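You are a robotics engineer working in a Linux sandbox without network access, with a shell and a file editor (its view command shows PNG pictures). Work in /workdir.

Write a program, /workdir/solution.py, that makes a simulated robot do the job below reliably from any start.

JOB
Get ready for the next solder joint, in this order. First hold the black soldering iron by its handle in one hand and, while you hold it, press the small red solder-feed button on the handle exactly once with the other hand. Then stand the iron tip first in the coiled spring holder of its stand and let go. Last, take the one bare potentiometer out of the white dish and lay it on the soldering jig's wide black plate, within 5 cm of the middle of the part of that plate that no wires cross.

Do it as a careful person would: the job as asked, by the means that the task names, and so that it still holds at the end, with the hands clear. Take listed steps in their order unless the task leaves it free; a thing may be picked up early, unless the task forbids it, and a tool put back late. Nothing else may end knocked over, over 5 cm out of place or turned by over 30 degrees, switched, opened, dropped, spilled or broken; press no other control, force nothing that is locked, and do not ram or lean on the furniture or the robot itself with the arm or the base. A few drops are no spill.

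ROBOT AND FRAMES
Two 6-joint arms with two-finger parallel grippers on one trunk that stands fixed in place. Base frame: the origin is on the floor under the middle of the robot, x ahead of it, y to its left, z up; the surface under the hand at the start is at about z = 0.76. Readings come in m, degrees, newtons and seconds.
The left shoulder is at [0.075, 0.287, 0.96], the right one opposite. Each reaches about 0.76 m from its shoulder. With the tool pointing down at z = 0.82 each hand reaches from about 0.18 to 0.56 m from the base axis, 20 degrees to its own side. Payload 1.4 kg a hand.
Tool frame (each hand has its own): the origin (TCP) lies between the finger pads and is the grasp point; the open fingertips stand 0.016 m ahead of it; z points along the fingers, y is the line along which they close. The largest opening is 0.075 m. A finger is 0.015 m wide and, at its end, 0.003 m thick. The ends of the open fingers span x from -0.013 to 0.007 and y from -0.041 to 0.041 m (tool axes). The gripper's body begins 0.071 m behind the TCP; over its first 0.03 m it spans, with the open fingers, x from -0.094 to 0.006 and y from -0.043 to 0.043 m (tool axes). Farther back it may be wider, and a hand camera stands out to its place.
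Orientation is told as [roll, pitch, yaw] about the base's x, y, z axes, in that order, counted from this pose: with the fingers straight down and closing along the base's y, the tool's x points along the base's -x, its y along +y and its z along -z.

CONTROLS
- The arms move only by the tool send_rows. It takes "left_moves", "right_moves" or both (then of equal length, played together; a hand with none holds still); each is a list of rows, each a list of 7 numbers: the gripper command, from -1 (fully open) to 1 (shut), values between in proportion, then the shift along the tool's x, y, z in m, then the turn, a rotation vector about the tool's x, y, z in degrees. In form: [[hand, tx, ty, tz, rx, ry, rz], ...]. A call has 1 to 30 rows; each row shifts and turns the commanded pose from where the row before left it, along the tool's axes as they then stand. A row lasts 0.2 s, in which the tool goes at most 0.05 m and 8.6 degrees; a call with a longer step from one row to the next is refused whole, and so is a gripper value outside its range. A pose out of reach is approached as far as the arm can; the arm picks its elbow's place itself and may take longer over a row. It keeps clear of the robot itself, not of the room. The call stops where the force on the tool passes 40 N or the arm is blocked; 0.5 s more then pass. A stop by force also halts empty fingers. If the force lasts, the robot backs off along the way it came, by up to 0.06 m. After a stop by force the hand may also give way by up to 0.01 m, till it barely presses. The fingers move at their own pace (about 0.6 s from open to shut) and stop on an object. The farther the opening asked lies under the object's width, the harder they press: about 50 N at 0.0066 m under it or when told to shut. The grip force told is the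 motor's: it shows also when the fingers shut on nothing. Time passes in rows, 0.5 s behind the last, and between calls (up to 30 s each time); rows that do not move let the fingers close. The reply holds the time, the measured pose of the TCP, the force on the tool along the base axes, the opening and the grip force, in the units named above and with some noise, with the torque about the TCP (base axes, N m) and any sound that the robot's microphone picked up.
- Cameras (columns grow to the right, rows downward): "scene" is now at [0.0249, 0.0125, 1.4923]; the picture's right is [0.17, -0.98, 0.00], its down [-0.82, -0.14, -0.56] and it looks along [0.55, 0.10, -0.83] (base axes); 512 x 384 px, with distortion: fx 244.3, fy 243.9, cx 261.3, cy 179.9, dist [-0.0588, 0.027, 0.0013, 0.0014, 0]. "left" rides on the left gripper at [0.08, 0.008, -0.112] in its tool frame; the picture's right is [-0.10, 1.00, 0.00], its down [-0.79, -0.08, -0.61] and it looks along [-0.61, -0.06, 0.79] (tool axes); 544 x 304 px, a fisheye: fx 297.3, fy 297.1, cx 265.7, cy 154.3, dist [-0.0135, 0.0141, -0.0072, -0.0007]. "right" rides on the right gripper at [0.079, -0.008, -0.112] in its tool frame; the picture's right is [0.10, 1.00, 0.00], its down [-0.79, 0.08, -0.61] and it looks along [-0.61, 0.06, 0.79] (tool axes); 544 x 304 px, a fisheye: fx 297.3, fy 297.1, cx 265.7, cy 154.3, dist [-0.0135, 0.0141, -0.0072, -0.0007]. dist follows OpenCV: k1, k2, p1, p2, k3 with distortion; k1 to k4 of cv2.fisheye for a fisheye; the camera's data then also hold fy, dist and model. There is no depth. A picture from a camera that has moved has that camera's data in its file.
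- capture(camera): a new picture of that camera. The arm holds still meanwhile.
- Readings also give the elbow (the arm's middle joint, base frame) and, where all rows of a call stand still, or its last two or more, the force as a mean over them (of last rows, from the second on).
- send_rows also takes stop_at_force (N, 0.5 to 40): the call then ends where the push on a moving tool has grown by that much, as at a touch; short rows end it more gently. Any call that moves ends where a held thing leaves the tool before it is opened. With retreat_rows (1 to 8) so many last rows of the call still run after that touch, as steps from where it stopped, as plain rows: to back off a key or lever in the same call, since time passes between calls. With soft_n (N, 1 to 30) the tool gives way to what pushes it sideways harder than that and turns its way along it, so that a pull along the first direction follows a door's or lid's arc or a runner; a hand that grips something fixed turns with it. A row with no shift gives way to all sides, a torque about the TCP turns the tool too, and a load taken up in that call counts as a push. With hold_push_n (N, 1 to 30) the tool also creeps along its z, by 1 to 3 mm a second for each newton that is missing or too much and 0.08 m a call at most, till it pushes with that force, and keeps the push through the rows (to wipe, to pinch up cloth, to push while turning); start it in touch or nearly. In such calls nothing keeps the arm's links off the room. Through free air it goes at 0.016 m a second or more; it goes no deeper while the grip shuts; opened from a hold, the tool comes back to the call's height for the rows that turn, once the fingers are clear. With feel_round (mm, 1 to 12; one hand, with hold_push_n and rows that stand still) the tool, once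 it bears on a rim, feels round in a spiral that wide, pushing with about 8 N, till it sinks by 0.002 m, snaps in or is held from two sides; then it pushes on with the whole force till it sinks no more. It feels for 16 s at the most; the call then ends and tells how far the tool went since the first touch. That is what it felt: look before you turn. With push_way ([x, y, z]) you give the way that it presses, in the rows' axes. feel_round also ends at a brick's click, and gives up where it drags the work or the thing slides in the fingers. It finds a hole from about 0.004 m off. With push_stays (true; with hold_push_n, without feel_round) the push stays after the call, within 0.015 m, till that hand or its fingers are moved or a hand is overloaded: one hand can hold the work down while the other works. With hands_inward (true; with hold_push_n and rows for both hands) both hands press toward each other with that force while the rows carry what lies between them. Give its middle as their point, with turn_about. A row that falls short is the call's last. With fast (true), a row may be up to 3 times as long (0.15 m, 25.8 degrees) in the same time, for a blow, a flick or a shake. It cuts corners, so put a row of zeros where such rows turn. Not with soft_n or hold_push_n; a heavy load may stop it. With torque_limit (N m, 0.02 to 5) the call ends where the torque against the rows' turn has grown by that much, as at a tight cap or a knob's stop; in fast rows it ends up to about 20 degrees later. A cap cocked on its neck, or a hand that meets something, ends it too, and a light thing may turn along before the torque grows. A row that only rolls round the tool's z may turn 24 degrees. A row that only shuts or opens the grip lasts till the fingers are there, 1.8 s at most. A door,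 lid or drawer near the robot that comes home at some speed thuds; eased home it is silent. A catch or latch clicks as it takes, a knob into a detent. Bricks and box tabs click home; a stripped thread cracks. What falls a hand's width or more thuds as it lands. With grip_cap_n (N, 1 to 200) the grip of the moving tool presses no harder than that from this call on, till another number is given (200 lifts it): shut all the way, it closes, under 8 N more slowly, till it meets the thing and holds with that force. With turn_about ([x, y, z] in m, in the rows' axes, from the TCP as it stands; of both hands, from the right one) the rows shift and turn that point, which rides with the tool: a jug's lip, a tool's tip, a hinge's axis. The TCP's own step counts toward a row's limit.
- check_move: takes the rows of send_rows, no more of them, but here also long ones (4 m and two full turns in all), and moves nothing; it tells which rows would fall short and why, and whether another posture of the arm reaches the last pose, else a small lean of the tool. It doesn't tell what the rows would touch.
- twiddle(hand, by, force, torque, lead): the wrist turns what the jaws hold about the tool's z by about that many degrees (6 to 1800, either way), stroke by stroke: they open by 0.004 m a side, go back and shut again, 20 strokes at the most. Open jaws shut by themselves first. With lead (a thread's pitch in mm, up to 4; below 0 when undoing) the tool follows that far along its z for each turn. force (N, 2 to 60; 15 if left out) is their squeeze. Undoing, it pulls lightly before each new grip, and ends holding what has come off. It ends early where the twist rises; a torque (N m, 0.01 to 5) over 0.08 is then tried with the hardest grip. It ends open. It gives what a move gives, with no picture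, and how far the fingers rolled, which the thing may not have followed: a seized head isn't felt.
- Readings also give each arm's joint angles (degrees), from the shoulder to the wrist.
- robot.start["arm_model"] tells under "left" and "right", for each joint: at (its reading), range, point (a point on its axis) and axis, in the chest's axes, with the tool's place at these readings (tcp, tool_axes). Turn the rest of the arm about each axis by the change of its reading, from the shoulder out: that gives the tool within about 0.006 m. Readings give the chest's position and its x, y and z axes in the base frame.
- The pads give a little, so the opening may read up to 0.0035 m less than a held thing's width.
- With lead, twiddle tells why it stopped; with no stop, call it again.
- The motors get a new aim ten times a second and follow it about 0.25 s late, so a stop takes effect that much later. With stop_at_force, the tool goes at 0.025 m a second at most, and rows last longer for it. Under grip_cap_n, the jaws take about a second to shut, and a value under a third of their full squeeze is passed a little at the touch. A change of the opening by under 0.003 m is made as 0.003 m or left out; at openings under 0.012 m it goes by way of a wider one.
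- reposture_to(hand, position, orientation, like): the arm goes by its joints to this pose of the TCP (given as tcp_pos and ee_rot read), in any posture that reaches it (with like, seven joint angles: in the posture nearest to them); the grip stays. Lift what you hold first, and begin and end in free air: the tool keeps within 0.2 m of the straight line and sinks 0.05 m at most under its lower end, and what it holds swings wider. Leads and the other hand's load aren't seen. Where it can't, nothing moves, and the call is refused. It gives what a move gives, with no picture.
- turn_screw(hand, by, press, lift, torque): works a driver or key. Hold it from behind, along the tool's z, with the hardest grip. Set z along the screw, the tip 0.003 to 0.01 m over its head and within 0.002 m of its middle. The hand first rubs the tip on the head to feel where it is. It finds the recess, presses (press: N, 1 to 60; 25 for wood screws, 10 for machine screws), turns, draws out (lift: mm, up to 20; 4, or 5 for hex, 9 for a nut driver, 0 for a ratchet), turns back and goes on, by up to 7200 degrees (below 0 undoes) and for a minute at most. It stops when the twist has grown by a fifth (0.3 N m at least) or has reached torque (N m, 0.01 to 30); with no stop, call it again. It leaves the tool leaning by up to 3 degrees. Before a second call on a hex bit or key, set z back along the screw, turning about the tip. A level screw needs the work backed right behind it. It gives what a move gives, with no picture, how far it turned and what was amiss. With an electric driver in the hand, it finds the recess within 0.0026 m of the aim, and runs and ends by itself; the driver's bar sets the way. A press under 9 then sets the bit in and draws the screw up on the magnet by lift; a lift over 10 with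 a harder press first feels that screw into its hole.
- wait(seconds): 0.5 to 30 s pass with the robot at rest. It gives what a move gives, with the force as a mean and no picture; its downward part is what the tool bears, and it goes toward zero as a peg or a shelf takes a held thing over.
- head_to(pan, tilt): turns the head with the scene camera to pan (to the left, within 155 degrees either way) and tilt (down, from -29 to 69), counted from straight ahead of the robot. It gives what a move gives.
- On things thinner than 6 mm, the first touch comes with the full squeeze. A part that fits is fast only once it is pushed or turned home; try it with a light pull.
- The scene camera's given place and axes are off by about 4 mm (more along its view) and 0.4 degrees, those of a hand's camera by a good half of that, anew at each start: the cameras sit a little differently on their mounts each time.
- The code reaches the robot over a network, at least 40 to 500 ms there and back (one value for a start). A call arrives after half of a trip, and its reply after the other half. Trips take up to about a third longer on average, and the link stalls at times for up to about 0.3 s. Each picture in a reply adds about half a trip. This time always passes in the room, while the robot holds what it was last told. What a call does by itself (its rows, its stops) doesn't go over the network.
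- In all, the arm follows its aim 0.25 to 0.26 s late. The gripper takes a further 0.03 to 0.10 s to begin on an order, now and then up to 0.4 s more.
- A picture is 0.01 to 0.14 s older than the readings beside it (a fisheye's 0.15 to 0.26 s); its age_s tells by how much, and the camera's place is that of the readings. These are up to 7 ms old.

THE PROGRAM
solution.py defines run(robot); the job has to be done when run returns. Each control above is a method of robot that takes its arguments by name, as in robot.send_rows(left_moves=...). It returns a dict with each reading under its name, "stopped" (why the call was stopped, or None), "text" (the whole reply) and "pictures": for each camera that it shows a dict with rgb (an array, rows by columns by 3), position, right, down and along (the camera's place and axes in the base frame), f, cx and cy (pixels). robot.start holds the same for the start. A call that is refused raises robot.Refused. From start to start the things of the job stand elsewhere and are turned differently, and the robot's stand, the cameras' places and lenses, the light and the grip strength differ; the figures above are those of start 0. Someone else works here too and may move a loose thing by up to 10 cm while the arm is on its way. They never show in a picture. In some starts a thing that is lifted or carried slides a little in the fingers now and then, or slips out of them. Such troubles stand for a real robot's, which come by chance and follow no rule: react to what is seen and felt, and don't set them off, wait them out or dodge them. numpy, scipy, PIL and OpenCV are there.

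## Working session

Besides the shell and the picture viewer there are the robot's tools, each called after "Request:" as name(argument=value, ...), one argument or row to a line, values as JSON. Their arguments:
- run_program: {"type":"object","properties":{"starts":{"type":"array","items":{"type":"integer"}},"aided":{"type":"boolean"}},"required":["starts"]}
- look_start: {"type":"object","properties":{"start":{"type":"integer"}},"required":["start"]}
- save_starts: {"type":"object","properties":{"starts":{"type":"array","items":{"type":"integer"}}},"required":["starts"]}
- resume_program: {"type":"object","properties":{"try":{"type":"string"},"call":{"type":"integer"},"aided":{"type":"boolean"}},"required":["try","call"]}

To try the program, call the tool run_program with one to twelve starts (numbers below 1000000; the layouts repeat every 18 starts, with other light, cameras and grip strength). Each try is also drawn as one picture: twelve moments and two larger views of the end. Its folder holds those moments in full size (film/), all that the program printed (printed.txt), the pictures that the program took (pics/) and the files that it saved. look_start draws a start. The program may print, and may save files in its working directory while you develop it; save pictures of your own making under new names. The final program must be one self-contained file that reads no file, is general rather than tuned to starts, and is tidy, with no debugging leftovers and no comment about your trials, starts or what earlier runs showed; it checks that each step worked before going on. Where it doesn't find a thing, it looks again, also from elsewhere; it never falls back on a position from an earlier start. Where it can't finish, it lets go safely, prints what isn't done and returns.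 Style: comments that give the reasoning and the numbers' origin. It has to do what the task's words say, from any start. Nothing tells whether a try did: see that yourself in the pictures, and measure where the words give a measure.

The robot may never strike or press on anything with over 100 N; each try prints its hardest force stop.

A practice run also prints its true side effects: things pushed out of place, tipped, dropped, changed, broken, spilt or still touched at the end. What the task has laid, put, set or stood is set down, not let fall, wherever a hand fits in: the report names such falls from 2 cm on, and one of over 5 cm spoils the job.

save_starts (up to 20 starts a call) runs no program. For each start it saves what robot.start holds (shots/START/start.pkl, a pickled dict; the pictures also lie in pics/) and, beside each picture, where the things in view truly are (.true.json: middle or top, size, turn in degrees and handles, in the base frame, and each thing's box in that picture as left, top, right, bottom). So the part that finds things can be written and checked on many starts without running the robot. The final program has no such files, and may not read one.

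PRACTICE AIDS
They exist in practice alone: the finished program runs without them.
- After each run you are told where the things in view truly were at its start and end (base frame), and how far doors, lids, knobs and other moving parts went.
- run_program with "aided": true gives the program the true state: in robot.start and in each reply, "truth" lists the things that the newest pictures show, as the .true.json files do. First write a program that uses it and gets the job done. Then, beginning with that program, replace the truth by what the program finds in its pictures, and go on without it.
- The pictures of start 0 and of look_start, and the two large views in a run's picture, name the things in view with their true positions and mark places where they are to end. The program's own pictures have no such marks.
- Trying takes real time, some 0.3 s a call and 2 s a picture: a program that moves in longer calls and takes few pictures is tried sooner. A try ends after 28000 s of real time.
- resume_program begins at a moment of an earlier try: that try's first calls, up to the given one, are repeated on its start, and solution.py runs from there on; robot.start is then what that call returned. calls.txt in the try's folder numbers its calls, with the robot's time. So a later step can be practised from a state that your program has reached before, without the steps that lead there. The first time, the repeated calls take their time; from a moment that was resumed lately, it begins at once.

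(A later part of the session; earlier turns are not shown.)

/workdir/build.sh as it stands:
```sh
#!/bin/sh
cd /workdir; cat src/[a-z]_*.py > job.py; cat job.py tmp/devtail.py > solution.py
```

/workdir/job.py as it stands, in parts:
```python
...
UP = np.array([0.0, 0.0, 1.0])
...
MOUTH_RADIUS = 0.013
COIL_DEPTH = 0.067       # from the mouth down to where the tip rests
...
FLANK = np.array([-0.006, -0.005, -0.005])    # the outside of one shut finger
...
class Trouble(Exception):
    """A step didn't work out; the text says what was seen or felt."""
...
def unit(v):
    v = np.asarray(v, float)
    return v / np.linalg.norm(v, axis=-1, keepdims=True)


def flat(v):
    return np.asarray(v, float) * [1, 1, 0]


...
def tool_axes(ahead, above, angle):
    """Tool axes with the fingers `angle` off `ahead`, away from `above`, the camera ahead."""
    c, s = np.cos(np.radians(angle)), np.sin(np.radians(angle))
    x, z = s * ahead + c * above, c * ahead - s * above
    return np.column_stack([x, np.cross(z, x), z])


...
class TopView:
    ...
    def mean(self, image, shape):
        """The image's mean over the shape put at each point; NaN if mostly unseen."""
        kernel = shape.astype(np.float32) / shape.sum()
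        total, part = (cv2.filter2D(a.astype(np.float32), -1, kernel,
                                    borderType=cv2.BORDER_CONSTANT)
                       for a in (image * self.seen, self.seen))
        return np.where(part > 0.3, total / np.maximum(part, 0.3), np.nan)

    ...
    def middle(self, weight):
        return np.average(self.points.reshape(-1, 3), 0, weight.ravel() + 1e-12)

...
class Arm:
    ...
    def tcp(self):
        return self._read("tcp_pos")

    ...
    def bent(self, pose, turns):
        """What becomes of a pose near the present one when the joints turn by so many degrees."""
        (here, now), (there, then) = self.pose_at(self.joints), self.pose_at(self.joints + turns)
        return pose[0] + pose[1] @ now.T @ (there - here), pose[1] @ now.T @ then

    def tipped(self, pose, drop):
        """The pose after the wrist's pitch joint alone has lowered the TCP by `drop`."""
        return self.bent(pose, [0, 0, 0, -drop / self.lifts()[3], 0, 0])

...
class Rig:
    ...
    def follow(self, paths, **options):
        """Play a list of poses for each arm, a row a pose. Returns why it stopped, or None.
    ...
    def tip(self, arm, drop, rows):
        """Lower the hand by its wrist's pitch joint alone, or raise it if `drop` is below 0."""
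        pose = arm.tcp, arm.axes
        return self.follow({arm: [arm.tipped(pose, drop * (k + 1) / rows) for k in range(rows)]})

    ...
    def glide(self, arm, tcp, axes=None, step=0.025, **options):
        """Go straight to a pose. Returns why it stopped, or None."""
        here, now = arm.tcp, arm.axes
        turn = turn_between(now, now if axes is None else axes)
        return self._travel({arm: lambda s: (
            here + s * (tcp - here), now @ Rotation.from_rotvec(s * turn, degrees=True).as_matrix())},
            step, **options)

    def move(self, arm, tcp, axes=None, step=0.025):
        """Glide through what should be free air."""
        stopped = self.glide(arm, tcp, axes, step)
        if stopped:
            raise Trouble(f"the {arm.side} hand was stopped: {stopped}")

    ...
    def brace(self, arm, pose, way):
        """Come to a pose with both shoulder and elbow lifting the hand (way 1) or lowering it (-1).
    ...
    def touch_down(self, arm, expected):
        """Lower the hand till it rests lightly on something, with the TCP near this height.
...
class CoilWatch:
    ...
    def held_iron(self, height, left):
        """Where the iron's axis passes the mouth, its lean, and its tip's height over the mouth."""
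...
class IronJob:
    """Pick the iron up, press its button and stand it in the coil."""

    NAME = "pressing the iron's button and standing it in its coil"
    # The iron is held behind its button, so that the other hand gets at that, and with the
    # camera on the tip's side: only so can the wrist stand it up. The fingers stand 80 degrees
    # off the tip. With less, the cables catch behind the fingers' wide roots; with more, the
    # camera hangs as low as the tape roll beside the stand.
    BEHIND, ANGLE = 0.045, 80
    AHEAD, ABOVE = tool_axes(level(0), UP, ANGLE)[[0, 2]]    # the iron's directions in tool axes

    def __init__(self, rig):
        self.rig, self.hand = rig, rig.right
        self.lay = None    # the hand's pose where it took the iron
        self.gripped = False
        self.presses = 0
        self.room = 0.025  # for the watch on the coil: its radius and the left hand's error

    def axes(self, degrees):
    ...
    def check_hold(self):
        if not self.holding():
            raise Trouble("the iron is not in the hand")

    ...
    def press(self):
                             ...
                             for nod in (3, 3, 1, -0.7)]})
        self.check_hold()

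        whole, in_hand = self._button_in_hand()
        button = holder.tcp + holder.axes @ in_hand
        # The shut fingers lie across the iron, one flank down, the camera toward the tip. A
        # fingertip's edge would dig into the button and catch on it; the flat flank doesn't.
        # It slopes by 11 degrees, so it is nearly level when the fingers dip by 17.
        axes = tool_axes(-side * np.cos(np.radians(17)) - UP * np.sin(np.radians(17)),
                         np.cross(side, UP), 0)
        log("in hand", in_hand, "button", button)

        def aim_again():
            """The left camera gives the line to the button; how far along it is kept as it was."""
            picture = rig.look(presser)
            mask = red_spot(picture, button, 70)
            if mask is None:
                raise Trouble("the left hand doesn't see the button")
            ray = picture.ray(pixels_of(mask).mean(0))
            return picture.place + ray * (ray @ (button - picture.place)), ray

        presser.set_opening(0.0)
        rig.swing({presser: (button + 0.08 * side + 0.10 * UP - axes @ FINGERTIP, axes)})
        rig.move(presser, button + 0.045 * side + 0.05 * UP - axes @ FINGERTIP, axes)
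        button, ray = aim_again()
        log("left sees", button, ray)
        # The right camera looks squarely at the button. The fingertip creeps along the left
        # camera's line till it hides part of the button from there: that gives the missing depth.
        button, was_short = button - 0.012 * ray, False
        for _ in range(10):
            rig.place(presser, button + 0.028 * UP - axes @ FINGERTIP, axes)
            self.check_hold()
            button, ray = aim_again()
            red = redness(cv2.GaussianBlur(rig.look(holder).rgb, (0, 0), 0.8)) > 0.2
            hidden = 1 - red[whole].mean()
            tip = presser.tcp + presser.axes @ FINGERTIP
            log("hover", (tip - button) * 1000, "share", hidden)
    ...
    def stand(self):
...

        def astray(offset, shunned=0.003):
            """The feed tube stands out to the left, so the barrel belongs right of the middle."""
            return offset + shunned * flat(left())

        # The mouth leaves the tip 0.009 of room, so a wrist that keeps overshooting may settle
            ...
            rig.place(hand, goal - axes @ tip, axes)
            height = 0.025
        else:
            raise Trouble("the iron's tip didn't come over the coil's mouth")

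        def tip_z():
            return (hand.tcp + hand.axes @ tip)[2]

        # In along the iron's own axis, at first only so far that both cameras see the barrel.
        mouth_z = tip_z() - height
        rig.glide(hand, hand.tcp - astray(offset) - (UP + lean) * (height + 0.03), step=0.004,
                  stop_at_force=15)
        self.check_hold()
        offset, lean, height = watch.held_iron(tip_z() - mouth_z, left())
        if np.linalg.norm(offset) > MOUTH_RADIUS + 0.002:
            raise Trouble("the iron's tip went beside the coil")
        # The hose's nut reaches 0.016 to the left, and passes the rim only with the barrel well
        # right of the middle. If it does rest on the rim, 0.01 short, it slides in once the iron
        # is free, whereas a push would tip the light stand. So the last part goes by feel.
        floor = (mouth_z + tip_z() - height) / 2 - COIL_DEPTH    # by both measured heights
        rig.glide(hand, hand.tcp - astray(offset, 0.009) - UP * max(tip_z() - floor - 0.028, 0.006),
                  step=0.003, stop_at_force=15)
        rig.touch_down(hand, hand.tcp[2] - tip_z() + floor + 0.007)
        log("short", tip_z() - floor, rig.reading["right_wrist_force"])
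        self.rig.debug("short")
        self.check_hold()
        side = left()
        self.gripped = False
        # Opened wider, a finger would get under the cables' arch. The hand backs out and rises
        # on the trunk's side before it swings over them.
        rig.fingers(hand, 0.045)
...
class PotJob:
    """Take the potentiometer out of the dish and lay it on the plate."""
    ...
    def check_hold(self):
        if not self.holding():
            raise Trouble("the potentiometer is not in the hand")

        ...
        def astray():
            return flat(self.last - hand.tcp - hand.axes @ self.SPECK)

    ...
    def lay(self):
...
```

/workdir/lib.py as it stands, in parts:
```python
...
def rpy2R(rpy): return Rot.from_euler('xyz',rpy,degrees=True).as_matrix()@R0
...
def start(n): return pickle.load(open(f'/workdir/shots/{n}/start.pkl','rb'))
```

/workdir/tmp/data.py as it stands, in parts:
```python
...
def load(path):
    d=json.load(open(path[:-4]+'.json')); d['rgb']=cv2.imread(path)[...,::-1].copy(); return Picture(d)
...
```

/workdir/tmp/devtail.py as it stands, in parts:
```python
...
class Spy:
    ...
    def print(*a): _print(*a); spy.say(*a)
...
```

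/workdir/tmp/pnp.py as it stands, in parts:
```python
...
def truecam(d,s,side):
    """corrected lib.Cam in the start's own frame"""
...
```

```bash
cd /workdir && cat > tmp/diperr.py <<'E'
import sys,glob,re,pickle; sys.path.insert(0,'/workdir'); sys.path.insert(0,'/workdir/tmp')
import numpy as np, cv2, pnp, lib
np.set_printoptions(precision=1,suppress=True,linewidth=170)
for f in sorted(glob.glob('runs/03[68]_*/log.pkl')+glob.glob('runs/040_*/log.pkl')):
    s=int(re.search(r'start(\d+)',f)[1]); M=pickle.load(open(f,'rb'))
    t=open(f[:-7]+'dev.txt').read()
    a=np.array(re.search(r'button \[(.*?)\]',t)[1].split(),float); m=re.search(r'p(\d+) t\S+ left sees \[(.*?)\]',t); b=np.array(m[2].split(),float)
    out=[]
    for i,side in ((int(m[1]),'left'),(int(m[1])-2,'right')):
        while M[i]['cam']!=side: i-=1
        try: c=pnp.truecam(M[i]['pic'],s%18,side)
        except Exception as e: c=None
        if c is None: out.append('-'); continue
        c0=lib.Cam(M[i]['pic']); R=c.R@c0.R.T
        ax=lib.rpy2R(M[i]['read'][side+'_ee_rot']); tcp=np.array(M[i]['read'][side+'_tcp_pos'])
        ttcp=c.p+R@(tcp-c0.p); z=R@ax[:,2]; x=R@ax[:,0]
        out.append(f"{side} n{c.n} dip {np.degrees(np.arcsin(-z[2])):5.1f} (read {np.degrees(np.arcsin(-ax[2,2])):5.1f}) roll {np.degrees(np.arcsin(x[2]))-np.degrees(np.arcsin(ax[2,0])):5.1f} dtcp {(ttcp-tcp)*1000}")
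    print(s,s%18,'rise %5.1f'%((b-a)[2]*1000),*out,flush=True)
E
timeout 550 python3 tmp/diperr.py
```

```text
Traceback (most recent call last):
  File "/workdir/tmp/diperr.py", line 2, in <module>
    import numpy as np, cv2, pnp, lib
  File "/workdir/tmp/pnp.py", line 4, in <module>
    X,D,XI,_=pickle.load(open('/workdir/tmp/map.pkl','rb'))
                         ~~~~^^^^^^^^^^^^^^^^^^^^^^^^^^^^^
FileNotFoundError: [Errno 2] No such file or directory: '/workdir/tmp/map.pkl'
```

```bash
cd /workdir && cat > tmp/drift.py <<'E'
import sys,glob,re,pickle; sys.path.insert(0,'/workdir'); sys.path.insert(0,'/workdir/tmp')
import numpy as np, lib
from job import *
np.set_printoptions(precision=0,suppress=True,linewidth=190,floatmode='fixed')
A,B=IronJob.AHEAD,IronJob.ABOVE; tipv=(0.047+0.114)*A-0.006*B
R=[]
for f in sorted(glob.glob('runs/03[68]_*/log.pkl')+glob.glob('runs/040_*/log.pkl')):
    s=int(re.search(r'start(\d+)',f)[1]); M=pickle.load(open(f,'rb'))
    t=open(f[:-7]+'dev.txt').read()
    ms=re.findall(r'p(\d+) t\S+ measure \[(.*?)\] \[(.*?)\] (\S+) match',t)[-2:]
    v=[]
    for p,o,l,h in ms:
        r=M[int(p)]['read']; ax=lib.rpy2R(r['right_ee_rot']); tcp=np.array(r['right_tcp_pos'])
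        o=np.array(o.split(),float); l=np.radians(np.array(l.split(),float)); h=float(h)*1000
        v.append(dict(tip=(tcp+ax@tipv)*1000,tcp=tcp*1000,ax=ax,seen=o+l*h+UP*h,o=o,l=l,h=h,j=np.array(r['right_joint angles'])))
    a,b=v; fw=unit(flat(a['ax'][:,2])); lf=unit(flat(-a['ax'][:,1])); F=np.array([fw,lf,UP])
    cmd=-(a['o']+3*lf)-(UP+a['l'])*(a['h']+30)
    dl=np.degrees(F@(b['ax']@(-A)-a['ax']@(-A)))[:2]
    print(s,'tip seen',F@a['seen'],'->',F@b['seen'],'| seen-cmd',F@(b['seen']-a['seen']-cmd),'read-cmd tip',F@(b['tip']-a['tip']-cmd),'tcp',F@(b['tcp']-a['tcp']-cmd),'dlean read',dl,'seen',np.degrees(F@(b['l']-a['l']))[:2])
    R.append(np.r_[F@(b['seen']-a['seen']-cmd),F@(b['tip']-a['tip']-cmd),F@b['seen']])
R=np.array(R); np.set_printoptions(precision=1); print(R.mean(0),R.std(0))
E
timeout 550 python3 tmp/drift.py; sed -n 125,150p runs/040_start84/calls.txt | cut -c1-220
```

```text
54 tip seen [ 0. -1. 25.] -> [  3.  -4. -12.] | seen-cmd [ 3. -0. 18.] read-cmd tip [ 3.  2. 14.] tcp [-0.  0. 13.] dlean read [-1. -1.] seen [-1. -1.]
55 tip seen [-0. -3. 23.] -> [  4. -10. -27.] | seen-cmd [ 4. -8.  3.] read-cmd tip [3. 1. 5.] tcp [2. 1. 5.] dlean read [-0. -0.] seen [-1.  6.]
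56 tip seen [ 1. -1. 29.] -> [  4.  -4. -22.] | seen-cmd [ 4. -3.  8.] read-cmd tip [4. 2. 7.] tcp [2. 0. 7.] dlean read [-1. -1.] seen [-2.  5.]
57 tip seen [-0. -0. 28.] -> [  5.  -2. -19.] | seen-cmd [ 6.  0. 11.] read-cmd tip [ 4.  3. 12.] tcp [ 1.  1. 12.] dlean read [-1. -1.] seen [-2.  3.]
58 tip seen [-0. -3. 22.] -> [  1.  -0. -30.] | seen-cmd [ 1.  3. -0.] read-cmd tip [2. 2. 5.] tcp [1. 2. 5.] dlean read [-0. -0.] seen [ 1. -3.]
59 tip seen [-1. -3. 23.] -> [  7.   2. -22.] | seen-cmd [7. 5. 8.] read-cmd tip [4. 3. 6.] tcp [3. 2. 6.] dlean read [-0. -0.] seen [-2. -2.]
60 tip seen [ 1. -1. 53.] -> [  6. -12. -23.] | seen-cmd [ 7. -9.  7.] read-cmd tip [ 3. -1.  2.] tcp [3. 0. 2.] dlean read [-0.  0.] seen [-3.  9.]
61 tip seen [-2. -1. 22.] -> [  6.   5. -21.] | seen-cmd [6. 8. 9.] read-cmd tip [3. 3. 5.] tcp [2. 2. 5.] dlean read [-0. -0.] seen [-2. -7.]
62 tip seen [-2. -4. 22.] -> [  1.  -2. -26.] | seen-cmd [1. 1. 4.] read-cmd tip [4. 3. 6.] tcp [1. 1. 6.] dlean read [-1. -1.] seen [0. 1.]
64 tip seen [-3. -4. 22.] -> [  4.  -7. -31.] | seen-cmd [ 4. -4. -1.] read-cmd tip [4. 3. 2.] tcp [3. 3. 2.] dlean read [-0. -0.] seen [-1.  4.]
65 tip seen [-2. -4. 24.] -> [  5.   1. -13.] | seen-cmd [ 5.  4. 17.] read-cmd tip [ 5.  3. 10.] tcp [ 3.  2. 10.] dlean read [-1. -0.] seen [-0. -1.]
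66 tip seen [ 1. -1. 26.] -> [  8.  -2. -24.] | seen-cmd [7. 0. 6.] read-cmd tip [ 2. -3.  2.] tcp [ 3. -1.  2.] dlean read [0. 1.] seen [-0.  0.]
68 tip seen [-2. -3. 25.] -> [  8.  -4. -28.] | seen-cmd [ 9. -1.  2.] read-cmd tip [5. 3. 1.] tcp [4. 2. 1.] dlean read [-1. -0.] seen [-2.  3.]
69 tip seen [-1. -2. 23.] -> [  2.  -7. -12.] | seen-cmd [ 2. -1. 18.] read-cmd tip [ 4.  3. 15.] tcp [ 0.  1. 14.] dlean read [-1. -1.] seen [-1. -2.]
70 tip seen [ 1. -2. 22.] -> [  4.  -7. -26.] | seen-cmd [ 5. -2.  4.] read-cmd tip [ 2. -1.  2.] tcp [ 3. -0.  2.] dlean read [0. 0.] seen [-0.  2.]
71 tip seen [ 0. -6. 14.] -> [  5.  -5. -20.] | seen-cmd [ 5. -0. 10.] read-cmd tip [3. 2. 1.] tcp [3. 2. 1.] dlean read [-0. -0.] seen [-2.  2.]
72 tip seen [ 0.  1. 26.] -> [  5.  -1. -13.] | seen-cmd [ 5.  4. 17.] read-cmd tip [ 5.  4. 13.] tcp [ 2.  2. 13.] dlean read [-1. -1.] seen [-1. -3.]
73 tip seen [-1. -4. 26.] -> [  5.  -4. -27.] | seen-cmd [ 5. -4.  3.] read-cmd tip [5. 1. 4.] tcp [4. 0. 4.] dlean read [-1. -0.] seen [-1.  2.]
74 tip seen [-1. -4. 17.] -> [  3.  -6. -23.] | seen-cmd [ 4. -3.  7.] read-cmd tip [5. 2. 5.] tcp [3. 1. 5.] dlean read [-1. -0.] seen [-0.  3.]
75 tip seen [ 1. -1. 31.] -> [  1.  -7. -21.] | seen-cmd [ 2. -4.  9.] read-cmd tip [0. 1. 8.] tcp [-2. -0.  8.] dlean read [-1. -0.] seen [0. 4.]
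76 tip seen [-0. -2. 25.] -> [  3.  -2. -25.] | seen-cmd [2. 1. 5.] read-cmd tip [2. 1. 6.] tcp [1. 0. 6.] dlean read [-0. -0.] seen [-1.  0.]
77 tip seen [ 2. -4. 20.] -> [  7. -10. -23.] | seen-cmd [ 5. -7.  7.] read-cmd tip [3. 3. 6.] tcp [1. 2. 6.] dlean read [-1. -0.] seen [-2.  6.]
78 tip seen [-1. -3. 20.] -> [  2.  -4. -17.] | seen-cmd [ 3. -2. 13.] read-cmd tip [1. 1. 7.] tcp [-1.  0.  7.] dlean read [-1. -0.] seen [-2.  2.]
79 tip seen [-0.  0. 25.] -> [  5.  -8. -28.] | seen-cmd [ 6. -5.  2.] read-cmd tip [2. 1. 2.] tcp [ 1. -0.  2.] dlean read [-0. -0.] seen [-1.  6.]
80 tip seen [-2. -2. 21.] -> [  5.  -4. -25.] | seen-cmd [ 5. -1.  5.] read-cmd tip [5. 1. 4.] tcp [3. 0. 4.] dlean read [-1. -0.] seen [-1. -0.]
81 tip seen [-1. -1. 14.] -> [  1.  -6. -27.] | seen-cmd [ 1. -1.  3.] read-cmd tip [2. 1. 4.] tcp [1. 0. 4.] dlean read [-0. -0.] seen [-0.  2.]
82 tip seen [ 1. -3. 24.] -> [  2.  -9. -31.] | seen-cmd [ 2. -5. -1.] read-cmd tip [2. 4. 2.] tcp [1. 2. 2.] dlean read [-0. -1.] seen [-0.  7.]
83 tip seen [-0. -4. 17.] -> [  7.  -5. -19.] | seen-cmd [ 6. -3. 11.] read-cmd tip [4. 0. 7.] tcp [ 3. -0.  7.] dlean read [-0. -0.] seen [-2.  3.]
85 tip seen [ 1.  0. 25.] -> [  5.  -3. -17.] | seen-cmd [ 5.  1. 13.] read-cmd tip [4. 3. 7.] tcp [2. 2. 7.] dlean read [-1. -0.] seen [-2.  1.]
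86 tip seen [ 0. -5. 23.] -> [  5.  -3. -19.] | seen-cmd [ 6. -1. 11.] read-cmd tip [3. 2. 8.] tcp [1. 0. 8.] dlean read [-1. -1.] seen [-2. -1.]
87 tip seen [-1. -0. 24.] -> [ -0.  -7. -14.] | seen-cmd [ 1. -2. 16.] read-cmd tip [ 3.  3. 12.] tcp [ 1.  2. 12.] dlean read [-1. -1.] seen [-1.  1.]
88 tip seen [-1. -1. 39.] -> [  8.   1. -13.] | seen-cmd [ 9.  5. 17.] read-cmd tip [ 4.  1. 14.] tcp [ 1. -0. 14.] dlean read [-1. -1.] seen [-3. -4.]
89 tip seen [-1. -3. 22.] -> [  4. -11. -27.] | seen-cmd [ 4. -7.  3.] read-cmd tip [4. 5. 3.] tcp [4. 4. 3.] dlean read [-0. -0.] seen [-1.  8.]
[  4.4  -1.2   8.0   3.3   1.9   6.3   4.4  -4.5 -22.0] [2.0 3.9 5.7 1.2 1.6 4.0 2.2 3.8 5.7]
125 165.7 s capture
126 167.1 s wait
127 167.4 s capture
128 168.2 s capture
129 169.4 s send_rows
130 169.7 s capture
131 171.0 s wait
132 171.3 s capture
133 172.0 s capture
134 175.9 s send_rows
135 176.1 s capture
136 177.5 s wait
137 177.8 s capture
138 178.4 s capture
139 182.3 s send_rows
140 185.7 s send_rows
141 186.6 s send_rows
142 187.6 s send_rows
143 188.5 s send_rows
144 189.4 s send_rows
145 190.4 s send_rows
146 191.4 s send_rows
147 192.8 s send_rows
148 194.6 s send_rows
149 199.6 s send_rows
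150 200.9 s send_rows
```

```bash
cd /workdir && cp -r src tmp/old/src_040 && cat tmp/ed.py && python3 - <<'E'
import re
p='src/d_job.py'; s=open(p).read()
def sub(a,b):
    global s
    assert s.count(a)==1,(s.count(a),a); s=s.replace(a,b)
sub('''        def astray(offset, shunned=0.003):
            """The feed tube stands out to the left, so the barrel belongs right of the middle."""
            return offset + shunned * flat(left())
''','''        def astray(offset):
            """The feed tube stands out to the left, so the barrel belongs right of the middle.
            And as the hand sets off downward, its lagging wrist swings the tip out by 0.004."""
            return offset + 0.003 * flat(left()) + 0.004 * unit(flat(watch.mouth - hand.points[0]))
''')
a=s.index("        # In along the iron's own axis"); b=s.index("        rig.touch_down(hand, hand.tcp[2] - tip_z() + floor")
s=s[:a]+'''        def sink(z, aside):
            rig.glide(hand, hand.tcp + aside - UP * max(tip_z() - z, 0.006), step=0.004,
                      stop_at_force=15)
            self.check_hold()
            log("sunk", (tip_z() - z) * 1000)

        # In along the iron's own axis. The first move takes up the joints' friction, so that the
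        # second ends where it should: only so deep that both cameras still see the barrel.
        mouth_z = tip_z() - height
        sink(mouth_z + 0.005, -astray(offset) - lean * (height - 0.005))
        sink(mouth_z - 0.026, -lean * 0.031)
        offset, lean, height = watch.held_iron(tip_z() - mouth_z, left())
        # The feed tube ends 0.01 over the tip, and can land on the rim.
        if np.linalg.norm(offset) > MOUTH_RADIUS + 0.002 or height > -0.011:
            raise Trouble("the iron's tip didn't go into the coil")
        # The hose's nut reaches 0.016 to the left, and passes the rim only with the barrel well
        # right of the middle. If it does rest on the rim, 0.01 short, it slides in once the iron
        # is free, whereas a push would tip the light stand. So the last part goes by feel.
        floor = (mouth_z + tip_z() - height) / 2 - COIL_DEPTH    # by both measured heights
        sink(floor + 0.026, -offset - 0.009 * flat(left()))
        if tip_z() > floor + 0.037:
            raise Trouble("the iron's tip caught in the coil")
'''+s[b:]
sub('''        axes = tool_axes(-side * np.cos(np.radians(17)) - UP * np.sin(np.radians(17)),
                         np.cross(side, UP), 0)
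''','''        def dipping(degrees):
            way = -side * np.cos(np.radians(degrees)) - UP * np.sin(np.radians(degrees))
            return tool_axes(way, np.cross(side, UP), 0)

        axes = dipping(17)
''')
sub('''        button, ray = aim_again()
        log("left sees", button, ray)
''','''        seen, ray = aim_again()
        log("left sees", seen, ray)
        # A hand that sees the button too high hangs lower than it reads, and so dips more: its
        # pitch joints lie some 0.25 behind.
        axes = dipping(17 - self.GAIN * np.degrees(max((seen - button)[2], 0) / 0.25))
''')
sub("button, was_short = button - 0.012 * ray, False","button, was_short = seen - 0.012 * ray, False")
sub("    BEHIND, ANGLE = 0.045, 80\n","    BEHIND, ANGLE = 0.045, 80\n    GAIN = 1\n")
open(p,'w').write(s)
E
cat > tmp/lab.py <<'E'

# ---- press lab
class Lab(IronJob):
    def press(self):
        first=int(abs(self.lay[0][0])*1e4)%2
        for k in range(2):
            self.GAIN=(k+first)%2
            self.last=k
            IronJob0.press(self)
    def _withdraw_left(self):
        left=self.rig.left
        if getattr(self,'last',1)==0: self.last=1; self.rig.move(left, left.tcp - 0.05 * left.axes[:, 2] + 0.06 * UP)
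        else: IronJob0._withdraw_left(self)
    def _stroke(self, button, axes):
        rig, presser, holder = self.rig, self.rig.left, self.hand
        rel=(button-holder.tcp)@holder.axes
        def trav(): return ([round(t['now']*1000,1) for t in rig.reading.get('truth',[]) if t['name']=='solder feed button'] or [-1])[0]
        rig.robot.capture(camera='right')
        for k in range(4):
            if k: rig.follow({holder:[holder.bent((holder.tcp, holder.axes), [0, 0, 0, 0, nod, 0]) for nod in (2.5, 2.5, 0.8, 0)]})
            touch=holder.tcp+holder.axes@rel+0.005*UP-axes@FLANK,axes
            c0=rig.clicks
            rig.brace(presser, presser.tipped(touch, -0.016), -1); self.check_hold()
            top=presser.tcp[2]; drop=top-touch[0][2]-0.005; j0=presser.joints; r0=holder.tcp; k0=holder.joints
            rig.tip(presser,drop,10); tr=[trav()]; js=[]; cl=[rig.clicks-c0]
            further=5
            for _ in range(30):
                further-=rig.clicks>c0
                rig.tip(presser,0.0015,3); drop+=0.0015
                tr.append(trav()); cl.append(rig.clicks-c0); js.append(np.r_[presser.joints-j0,holder.joints-k0].round(1))
                if not further: break
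            r1=holder.tcp
            rig.tip(presser,-drop-0.005,5)
            log('S','G%d'%self.GAIN,'dip %.0f'%np.degrees(np.arcsin(-axes[2,2])),k,'clicks',rig.clicks-c0,'max',max(tr),'drop',round(drop*1000),' '.join(f"{t}{'*'*(cl[i]-(cl[i-1] if i else 0))}" for i,t in enumerate(tr)),'| right',((r1-r0)*1000).round(1))
            log('J',np.array(js).T.tolist())
        if not rig.clicks: raise Trouble('no click')
IronJob0=IronJob; IronJob=Lab
PotJob.attempt=lambda self: None
E
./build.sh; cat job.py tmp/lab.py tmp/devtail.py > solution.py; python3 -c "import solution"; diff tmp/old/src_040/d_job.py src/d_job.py
```

```text
def sub(path,old,new):
    s=open(path).read(); assert s.count(old)==1,(path,s.count(old),old[:60]); open(path,'w').write(s.replace(old,new))
def between(path,a,b,new):
    s=open(path).read(); i=s.index(a); j=s.index(b,i) if b else len(s); open(path,'w').write(s[:i]+new+s[j:])
A,B,C,D=['/workdir/src/'+n for n in ('a_geom.py','b_vision.py','c_motion.py','d_job.py')]
121a122
>     GAIN = 1
235,236c236,240
<         axes = tool_axes(-side * np.cos(np.radians(17)) - UP * np.sin(np.radians(17)),
<                          np.cross(side, UP), 0)
---
>         def dipping(degrees):
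>             way = -side * np.cos(np.radians(degrees)) - UP * np.sin(np.radians(degrees))
>             return tool_axes(way, np.cross(side, UP), 0)
> 
>         axes = dipping(17)
251,252c255,259
<         button, ray = aim_again()
<         log("left sees", button, ray)
---
>         seen, ray = aim_again()
>         log("left sees", seen, ray)
>         # A hand that sees the button too high hangs lower than it reads, and so dips more: its
>         # pitch joints lie some 0.25 behind.
>         axes = dipping(17 - self.GAIN * np.degrees(max((seen - button)[2], 0) / 0.25))
255c262
<         button, was_short = button - 0.012 * ray, False
---
>         button, was_short = seen - 0.012 * ray, False
355,357c362,365
<         def astray(offset, shunned=0.003):
<             """The feed tube stands out to the left, so the barrel belongs right of the middle."""
<             return offset + shunned * flat(left())
---
>         def astray(offset):
>             """The feed tube stands out to the left, so the barrel belongs right of the middle.
>             And as the hand sets off downward, its lagging wrist swings the tip out by 0.004."""
>             return offset + 0.003 * flat(left()) + 0.004 * unit(flat(watch.mouth - hand.points[0]))
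380c388,395
<         # In along the iron's own axis, at first only so far that both cameras see the barrel.
---
>         def sink(z, aside):
>             rig.glide(hand, hand.tcp + aside - UP * max(tip_z() - z, 0.006), step=0.004,
>                       stop_at_force=15)
>             self.check_hold()
>             log("sunk", (tip_z() - z) * 1000)
> 
>         # In along the iron's own axis. The first move takes up the joints' friction, so that the
>         # second ends where it should: only so deep that both cameras still see the barrel.
382,384c397,398
<         rig.glide(hand, hand.tcp - astray(offset) - (UP + lean) * (height + 0.03), step=0.004,
<                   stop_at_force=15)
<         self.check_hold()
---
>         sink(mouth_z + 0.005, -astray(offset) - lean * (height - 0.005))
>         sink(mouth_z - 0.026, -lean * 0.031)
386,387c400,402
<         if np.linalg.norm(offset) > MOUTH_RADIUS + 0.002:
<             raise Trouble("the iron's tip went beside the coil")
---
>         # The feed tube ends 0.01 over the tip, and can land on the rim.
>         if np.linalg.norm(offset) > MOUTH_RADIUS + 0.002 or height > -0.011:
>             raise Trouble("the iron's tip didn't go into the coil")
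392,393c407,409
<         rig.glide(hand, hand.tcp - astray(offset, 0.009) - UP * max(tip_z() - floor - 0.028, 0.006),
<                   step=0.003, stop_at_force=15)
---
>         sink(floor + 0.026, -offset - 0.009 * flat(left()))
>         if tip_z() > floor + 0.037:
>             raise Trouble("the iron's tip caught in the coil")
```

Request:
run_program(
  starts=[96,114,132,150,168,102,120,138,156,84,97,115],
  aided=true,
)

```text
start 96: the program ran to its end; ended at 479 s after 356 calls; force stops 0; side effects: none; picture: runs/041_start96/film.png
truly, at the start (base frame, m): soldering iron middle [0.297, -0.317, 0.771], turned 70.0 degrees; solder feed button middle [0.3, -0.318, 0.782], slid to -0.0 (shut 0.0, open 0.002); spring holder top [0.514, -0.216, 0.777], turned -90.0 degrees; jig-held potentiometer middle [0.47, 0.186, 0.773], turned -90.0 degrees; black jig plate top [0.33, -0.005, 0.779], turned -95.0 degrees; lead plug middle [0.327, 0.056, 0.763], turned to -0.1 degrees (shut 0.0, open 100.0); jig-held potentiometer middle [0.295, -0.052, 0.772], turned -95.0 degrees; jig-held potentiometer middle [0.311, -0.053, 0.772], turned -95.0 degrees; jig-held potentiometer middle [0.326, -0.055, 0.772], turned -95.0 degrees; potentiometer shaft middle [0.294, -0.064, 0.77], turned to 150.0 degrees (shut 0.0, open 300.0); wire lead middle [0.316, 0.155, 0.762], turned 95.0 degrees; lead plug middle [0.407, 0.064, 0.777], turned to 0.0 degrees (shut 0.0, open 100.0); potentiometer shaft middle [0.31, -0.066, 0.77], turned to 150.0 degrees (shut 0.0, open 300.0); jig-held potentiometer middle [0.342, -0.056, 0.772], turned -95.0 degrees; soldering jig middle [0.369, -0.054, 0.77], turned -95.0 degrees; short paper sheet middle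 [0.337, -0.258, 0.76], its own corners [[0.261, -0.176, 0.76], [0.247, -0.316, 0.761], [0.411, -0.334, 0.76], [0.429, -0.206, 0.76]], 100% lying open
truly, at the end (base frame, m): soldering iron middle [0.53, -0.213, 0.886], turned -164.0 degrees; solder feed button middle [0.519, -0.207, 0.888], slid to -0.0 (shut 0.0, open 0.002); spring holder top [0.514, -0.216, 0.777], turned -90.0 degrees; black jig plate top [0.33, -0.005, 0.779], turned -95.0 degrees; lead wire middle [0.451, -0.03, 0.781], turned to -0.0 degrees (shut 0.0, open 100.0); lead wire middle [0.435, -0.03, 0.78], turned to -0.7 degrees (shut 0.0, open 100.0); lead wire middle [0.419, -0.029, 0.78], turned to -0.7 degrees (shut 0.0, open 100.0); lead wire middle [0.45, 0.005, 0.781], turned to -0.0 degrees (shut 0.0, open 100.0); lead wire middle [0.434, 0.004, 0.78], turned to 0.0 degrees (shut 0.0, open 100.0); wired potentiometer middle [0.451, -0.065, 0.772], turned -95.0 degrees; lead wire middle [0.405, -0.028, 0.78], turned to -0.7 degrees (shut 0.0, open 100.0); wired potentiometer middle [0.435, -0.064, 0.772], turned -95.0 degrees; potentiometer shaft middle [0.45, -0.077, 0.771], turned to 150.0 degrees (shut 0.0, open 300.0); lead wire middle [0.422, 0.006, 0.78], turned to 0.0 degrees (shut 0.0, open 100.0); potentiometer shaft middle [0.434, -0.076, 0.771], turned to 150.0 degrees (shut 0.0, open 300.0); wired potentiometer middle [0.42, -0.062, 0.772], turned -95.0 degrees
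truly, parts that move: solder feed button slides from 0 (shut) to 2 (open) mm: -0 at the start, -0 to 2 on the way, -0 at the end; lead plug turns from 0 (shut) to 100 (open) degrees: -0.1 at the start, -0.1 to -0.1 on the way, -0.1 at the end; potentiometer shaft turns from 0 (shut) to 300 (open) degrees: 150 at the start, 150 to 150 on the way, 150 at the end; lead plug turns from 0 (shut) to 100 (open) degrees: 0 at the start, 0 to 0 on the way, 0 at the end; potentiometer shaft turns from 0 (shut) to 300 (open) degrees: 150 at the start, 150 to 150 on the way, 150 at the end; lead plug turns from 0 (shut) to 100 (open) degrees: -0 at the start, -0 to -0 on the way, -0 at the end; lead plug turns from 0 (shut) to 100 (open) degrees: -0 at the start, -0 to -0 on the way, -0 at the end; lead wire turns from 0 (shut) to 100 (open) degrees: 0 at the start, 0 to 0 on the way, 0 at the end
Not done: one press of the feed button. Of 11 clicks heard, 11 came under the left hand.

start 114: the program ran to its end; ended at 406 s after 335 calls; force stops 0; side effects: none; picture: runs/041_start114/film.png
truly, at the start (base frame, m): soldering iron middle [0.297, -0.317, 0.771], turned 70.0 degrees; solder feed button middle [0.3, -0.318, 0.782], slid to -0.0 (shut 0.0, open 0.002); spring holder top [0.514, -0.216, 0.777], turned -90.0 degrees; jig-held potentiometer middle [0.47, 0.186, 0.773], turned -90.0 degrees; black jig plate top [0.33, -0.005, 0.779], turned -95.0 degrees; lead plug middle [0.327, 0.056, 0.763], turned to -0.1 degrees (shut 0.0, open 100.0); jig-held potentiometer middle [0.295, -0.052, 0.772], turned -95.0 degrees; jig-held potentiometer middle [0.311, -0.054, 0.772], turned -95.0 degrees; jig-held potentiometer middle [0.326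, -0.055, 0.772], turned -95.0 degrees; potentiometer shaft middle [0.294, -0.064, 0.77], turned to 150.0 degrees (shut 0.0, open 300.0); potentiometer shaft middle [0.31, -0.066, 0.77], turned to 150.0 degrees (shut 0.0, open 300.0); lead wire middle [0.402, 0.029, 0.78], turned to -0.0 degrees (shut 0.0, open 100.0); jig-held potentiometer middle [0.342, -0.056, 0.772], turned -95.0 degrees; soldering jig middle [0.369, -0.054, 0.77], turned -95.0 degrees; potentiometer shaft middle [0.325, -0.067, 0.77], turned to 150.0 degrees (shut 0.0, open 300.0); lead plug middle [0.407, 0.064, 0.777], turned to 0.0 degrees (shut 0.0, open 100.0)
truly, at the end (base frame, m): soldering iron middle [0.53, -0.216, 0.886], turned -179.0 degrees; solder feed button middle [0.519, -0.21, 0.889], slid to -0.0 (shut 0.0, open 0.002); spring holder top [0.514, -0.216, 0.777], turned -90.0 degrees; black jig plate top [0.33, -0.005, 0.779], turned -95.0 degrees; lead wire middle [0.451, -0.031, 0.78], turned to -0.0 degrees (shut 0.0, open 100.0); potentiometer shaft middle [0.45, -0.077, 0.771], turned to 150.0 degrees (shut 0.0, open 300.0); wired potentiometer middle [0.451, -0.065, 0.772], turned -95.0 degrees; lead wire middle [0.435, -0.03, 0.78], turned to -0.7 degrees (shut 0.0, open 100.0); potentiometer shaft middle [0.434, -0.076, 0.771], turned to 150.0 degrees (shut 0.0, open 300.0); wired potentiometer middle [0.435, -0.064, 0.772], turned -95.0 degrees; potentiometer shaft middle [0.419, -0.075, 0.771], turned to 150.0 degrees (shut 0.0, open 300.0); lead wire middle [0.419, -0.029, 0.78], turned to -0.7 degrees (shut 0.0, open 100.0); wired potentiometer middle [0.42, -0.062, 0.772], turned -95.0 degrees; lead wire middle [0.405, -0.028, 0.78], turned to -0.7 degrees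 (shut 0.0, open 100.0); potentiometer shaft middle [0.403, -0.073, 0.771], turned to 150.0 degrees (shut 0.0, open 300.0); wired potentiometer middle [0.404, -0.061, 0.772], turned -95.0 degrees
truly, parts that move: solder feed button slides from 0 (shut) to 2 (open) mm: -0 at the start, -0 to 2 on the way, -0 at the end; lead plug turns from 0 (shut) to 100 (open) degrees: -0.1 at the start, -0.1 to -0.1 on the way, -0.1 at the end; potentiometer shaft turns from 0 (shut) to 300 (open) degrees: 150 at the start, 150 to 150 on the way, 150 at the end; potentiometer shaft turns from 0 (shut) to 300 (open) degrees: 150 at the start, 150 to 150 on the way, 150 at the end; lead wire turns from 0 (shut) to 100 (open) degrees: -0 at the start, -0 to -0 on the way, -0 at the end; potentiometer shaft turns from 0 (shut) to 300 (open) degrees: 150 at the start, 150 to 150 on the way, 150 at the end; lead plug turns from 0 (shut) to 100 (open) degrees: 0 at the start, 0 to 0 on the way, 0 at the end; lead plug turns from 0 (shut) to 100 (open) degrees: -0 at the start, -0 to -0 on the way, -0 at the end
Not done: one press of the feed button. Of 13 clicks heard, 13 came under the left hand.

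start 132: the program ran to its end; ended at 368 s after 303 calls; force stops 0; side effects: none; picture: runs/041_start132/film.png
truly, at the start (base frame, m): soldering iron middle [0.297, -0.317, 0.771], turned 70.0 degrees; solder feed button middle [0.3, -0.318, 0.782], slid to -0.0 (shut 0.0, open 0.002); spring holder top [0.514, -0.216, 0.777], turned -90.0 degrees; jig-held potentiometer middle [0.47, 0.186, 0.773], turned -90.0 degrees; black jig plate top [0.33, -0.005, 0.779], turned -95.0 degrees; lead plug middle [0.327, 0.056, 0.763], turned to -0.1 degrees (shut 0.0, open 100.0); jig-held potentiometer middle [0.295, -0.052, 0.772], turned -95.0 degrees; short paper sheet middle [0.337, -0.258, 0.76], its own corners [[0.261, -0.176, 0.76], [0.247, -0.316, 0.761], [0.411, -0.334, 0.76], [0.429, -0.206, 0.76]], 100% lying open; jig-held potentiometer middle [0.311, -0.053, 0.772], turned -95.0 degrees; jig-held potentiometer middle [0.326, -0.055, 0.772], turned -95.0 degrees; lead wire middle [0.402, 0.029, 0.78], turned to -0.0 degrees (shut 0.0, open 100.0); potentiometer shaft middle [0.294, -0.064, 0.77], turned to 150.0 degrees (shut 0.0, open 300.0); potentiometer shaft middle [0.31, -0.066, 0.77], turned to 150.0 degrees (shut 0.0, open 300.0); jig-held potentiometer middle [0.342, -0.056, 0.772], turned -95.0 degrees; soldering jig middle [0.369, -0.054, 0.77], turned -95.0 degrees; lead plug middle [0.407, 0.064, 0.777], turned to 0.0 degrees (shut 0.0, open 100.0)
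truly, at the end (base frame, m): soldering iron middle [0.53, -0.214, 0.886], turned -169.0 degrees; solder feed button middle [0.519, -0.208, 0.888], slid to -0.0 (shut 0.0, open 0.002); spring holder top [0.514, -0.216, 0.777], turned -90.0 degrees; black jig plate top [0.33, -0.005, 0.779], turned -95.0 degrees; lead wire middle [0.451, -0.03, 0.78], turned to -0.0 degrees (shut 0.0, open 100.0); potentiometer shaft middle [0.45, -0.077, 0.771], turned to 150.0 degrees (shut 0.0, open 300.0); lead wire middle [0.435, -0.03, 0.78], turned to -0.7 degrees (shut 0.0, open 100.0); wired potentiometer middle [0.451, -0.065, 0.772], turned -95.0 degrees; potentiometer shaft middle [0.434, -0.076, 0.771], turned to 150.0 degrees (shut 0.0, open 300.0); wired potentiometer middle [0.435, -0.064, 0.772], turned -95.0 degrees; lead wire middle [0.419, -0.029, 0.78], turned to -0.7 degrees (shut 0.0, open 100.0); potentiometer shaft middle [0.419, -0.075, 0.771], turned to 150.0 degrees (shut 0.0, open 300.0); wired potentiometer middle [0.42, -0.062, 0.772], turned -95.0 degrees; lead wire middle [0.405, -0.028, 0.78], turned to -0.7 degrees (shut 0.0, open 100.0); potentiometer shaft middle [0.403, -0.073, 0.771], turned to 150.0 degrees (shut 0.0, open 300.0); wired potentiometer middle [0.404, -0.061, 0.772], turned -95.0 degrees
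truly, parts that move: solder feed button slides from 0 (shut) to 2 (open) mm: -0 at the start, -0 to 2 on the way, -0 at the end; lead plug turns from 0 (shut) to 100 (open) degrees: -0.1 at the start, -0.1 to -0.1 on the way, -0.1 at the end; lead wire turns from 0 (shut) to 100 (open) degrees: -0 at the start, -0 to -0 on the way, -0 at the end; potentiometer shaft turns from 0 (shut) to 300 (open) degrees: 150 at the start, 150 to 150 on the way, 150 at the end; potentiometer shaft turns from 0 (shut) to 300 (open) degrees: 150 at the start, 150 to 150 on the way, 150 at the end; lead plug turns from 0 (shut) to 100 (open) degrees: 0 at the start, 0 to 0 on the way, 0 at the end; lead plug turns from 0 (shut) to 100 (open) degrees: -0 at the start, -0 to -0 on the way, -0 at the end; lead plug turns from 0 (shut) to 100 (open) degrees: -0 at the start, -0 to -0 on the way, -0 at the end
Not done: one press of the feed button. Of 11 clicks heard, 11 came under the left hand.

start 150: the program ran to its end; ended at 475 s after 347 calls; force stops 0; side effects: none; picture: runs/041_start150/film.png
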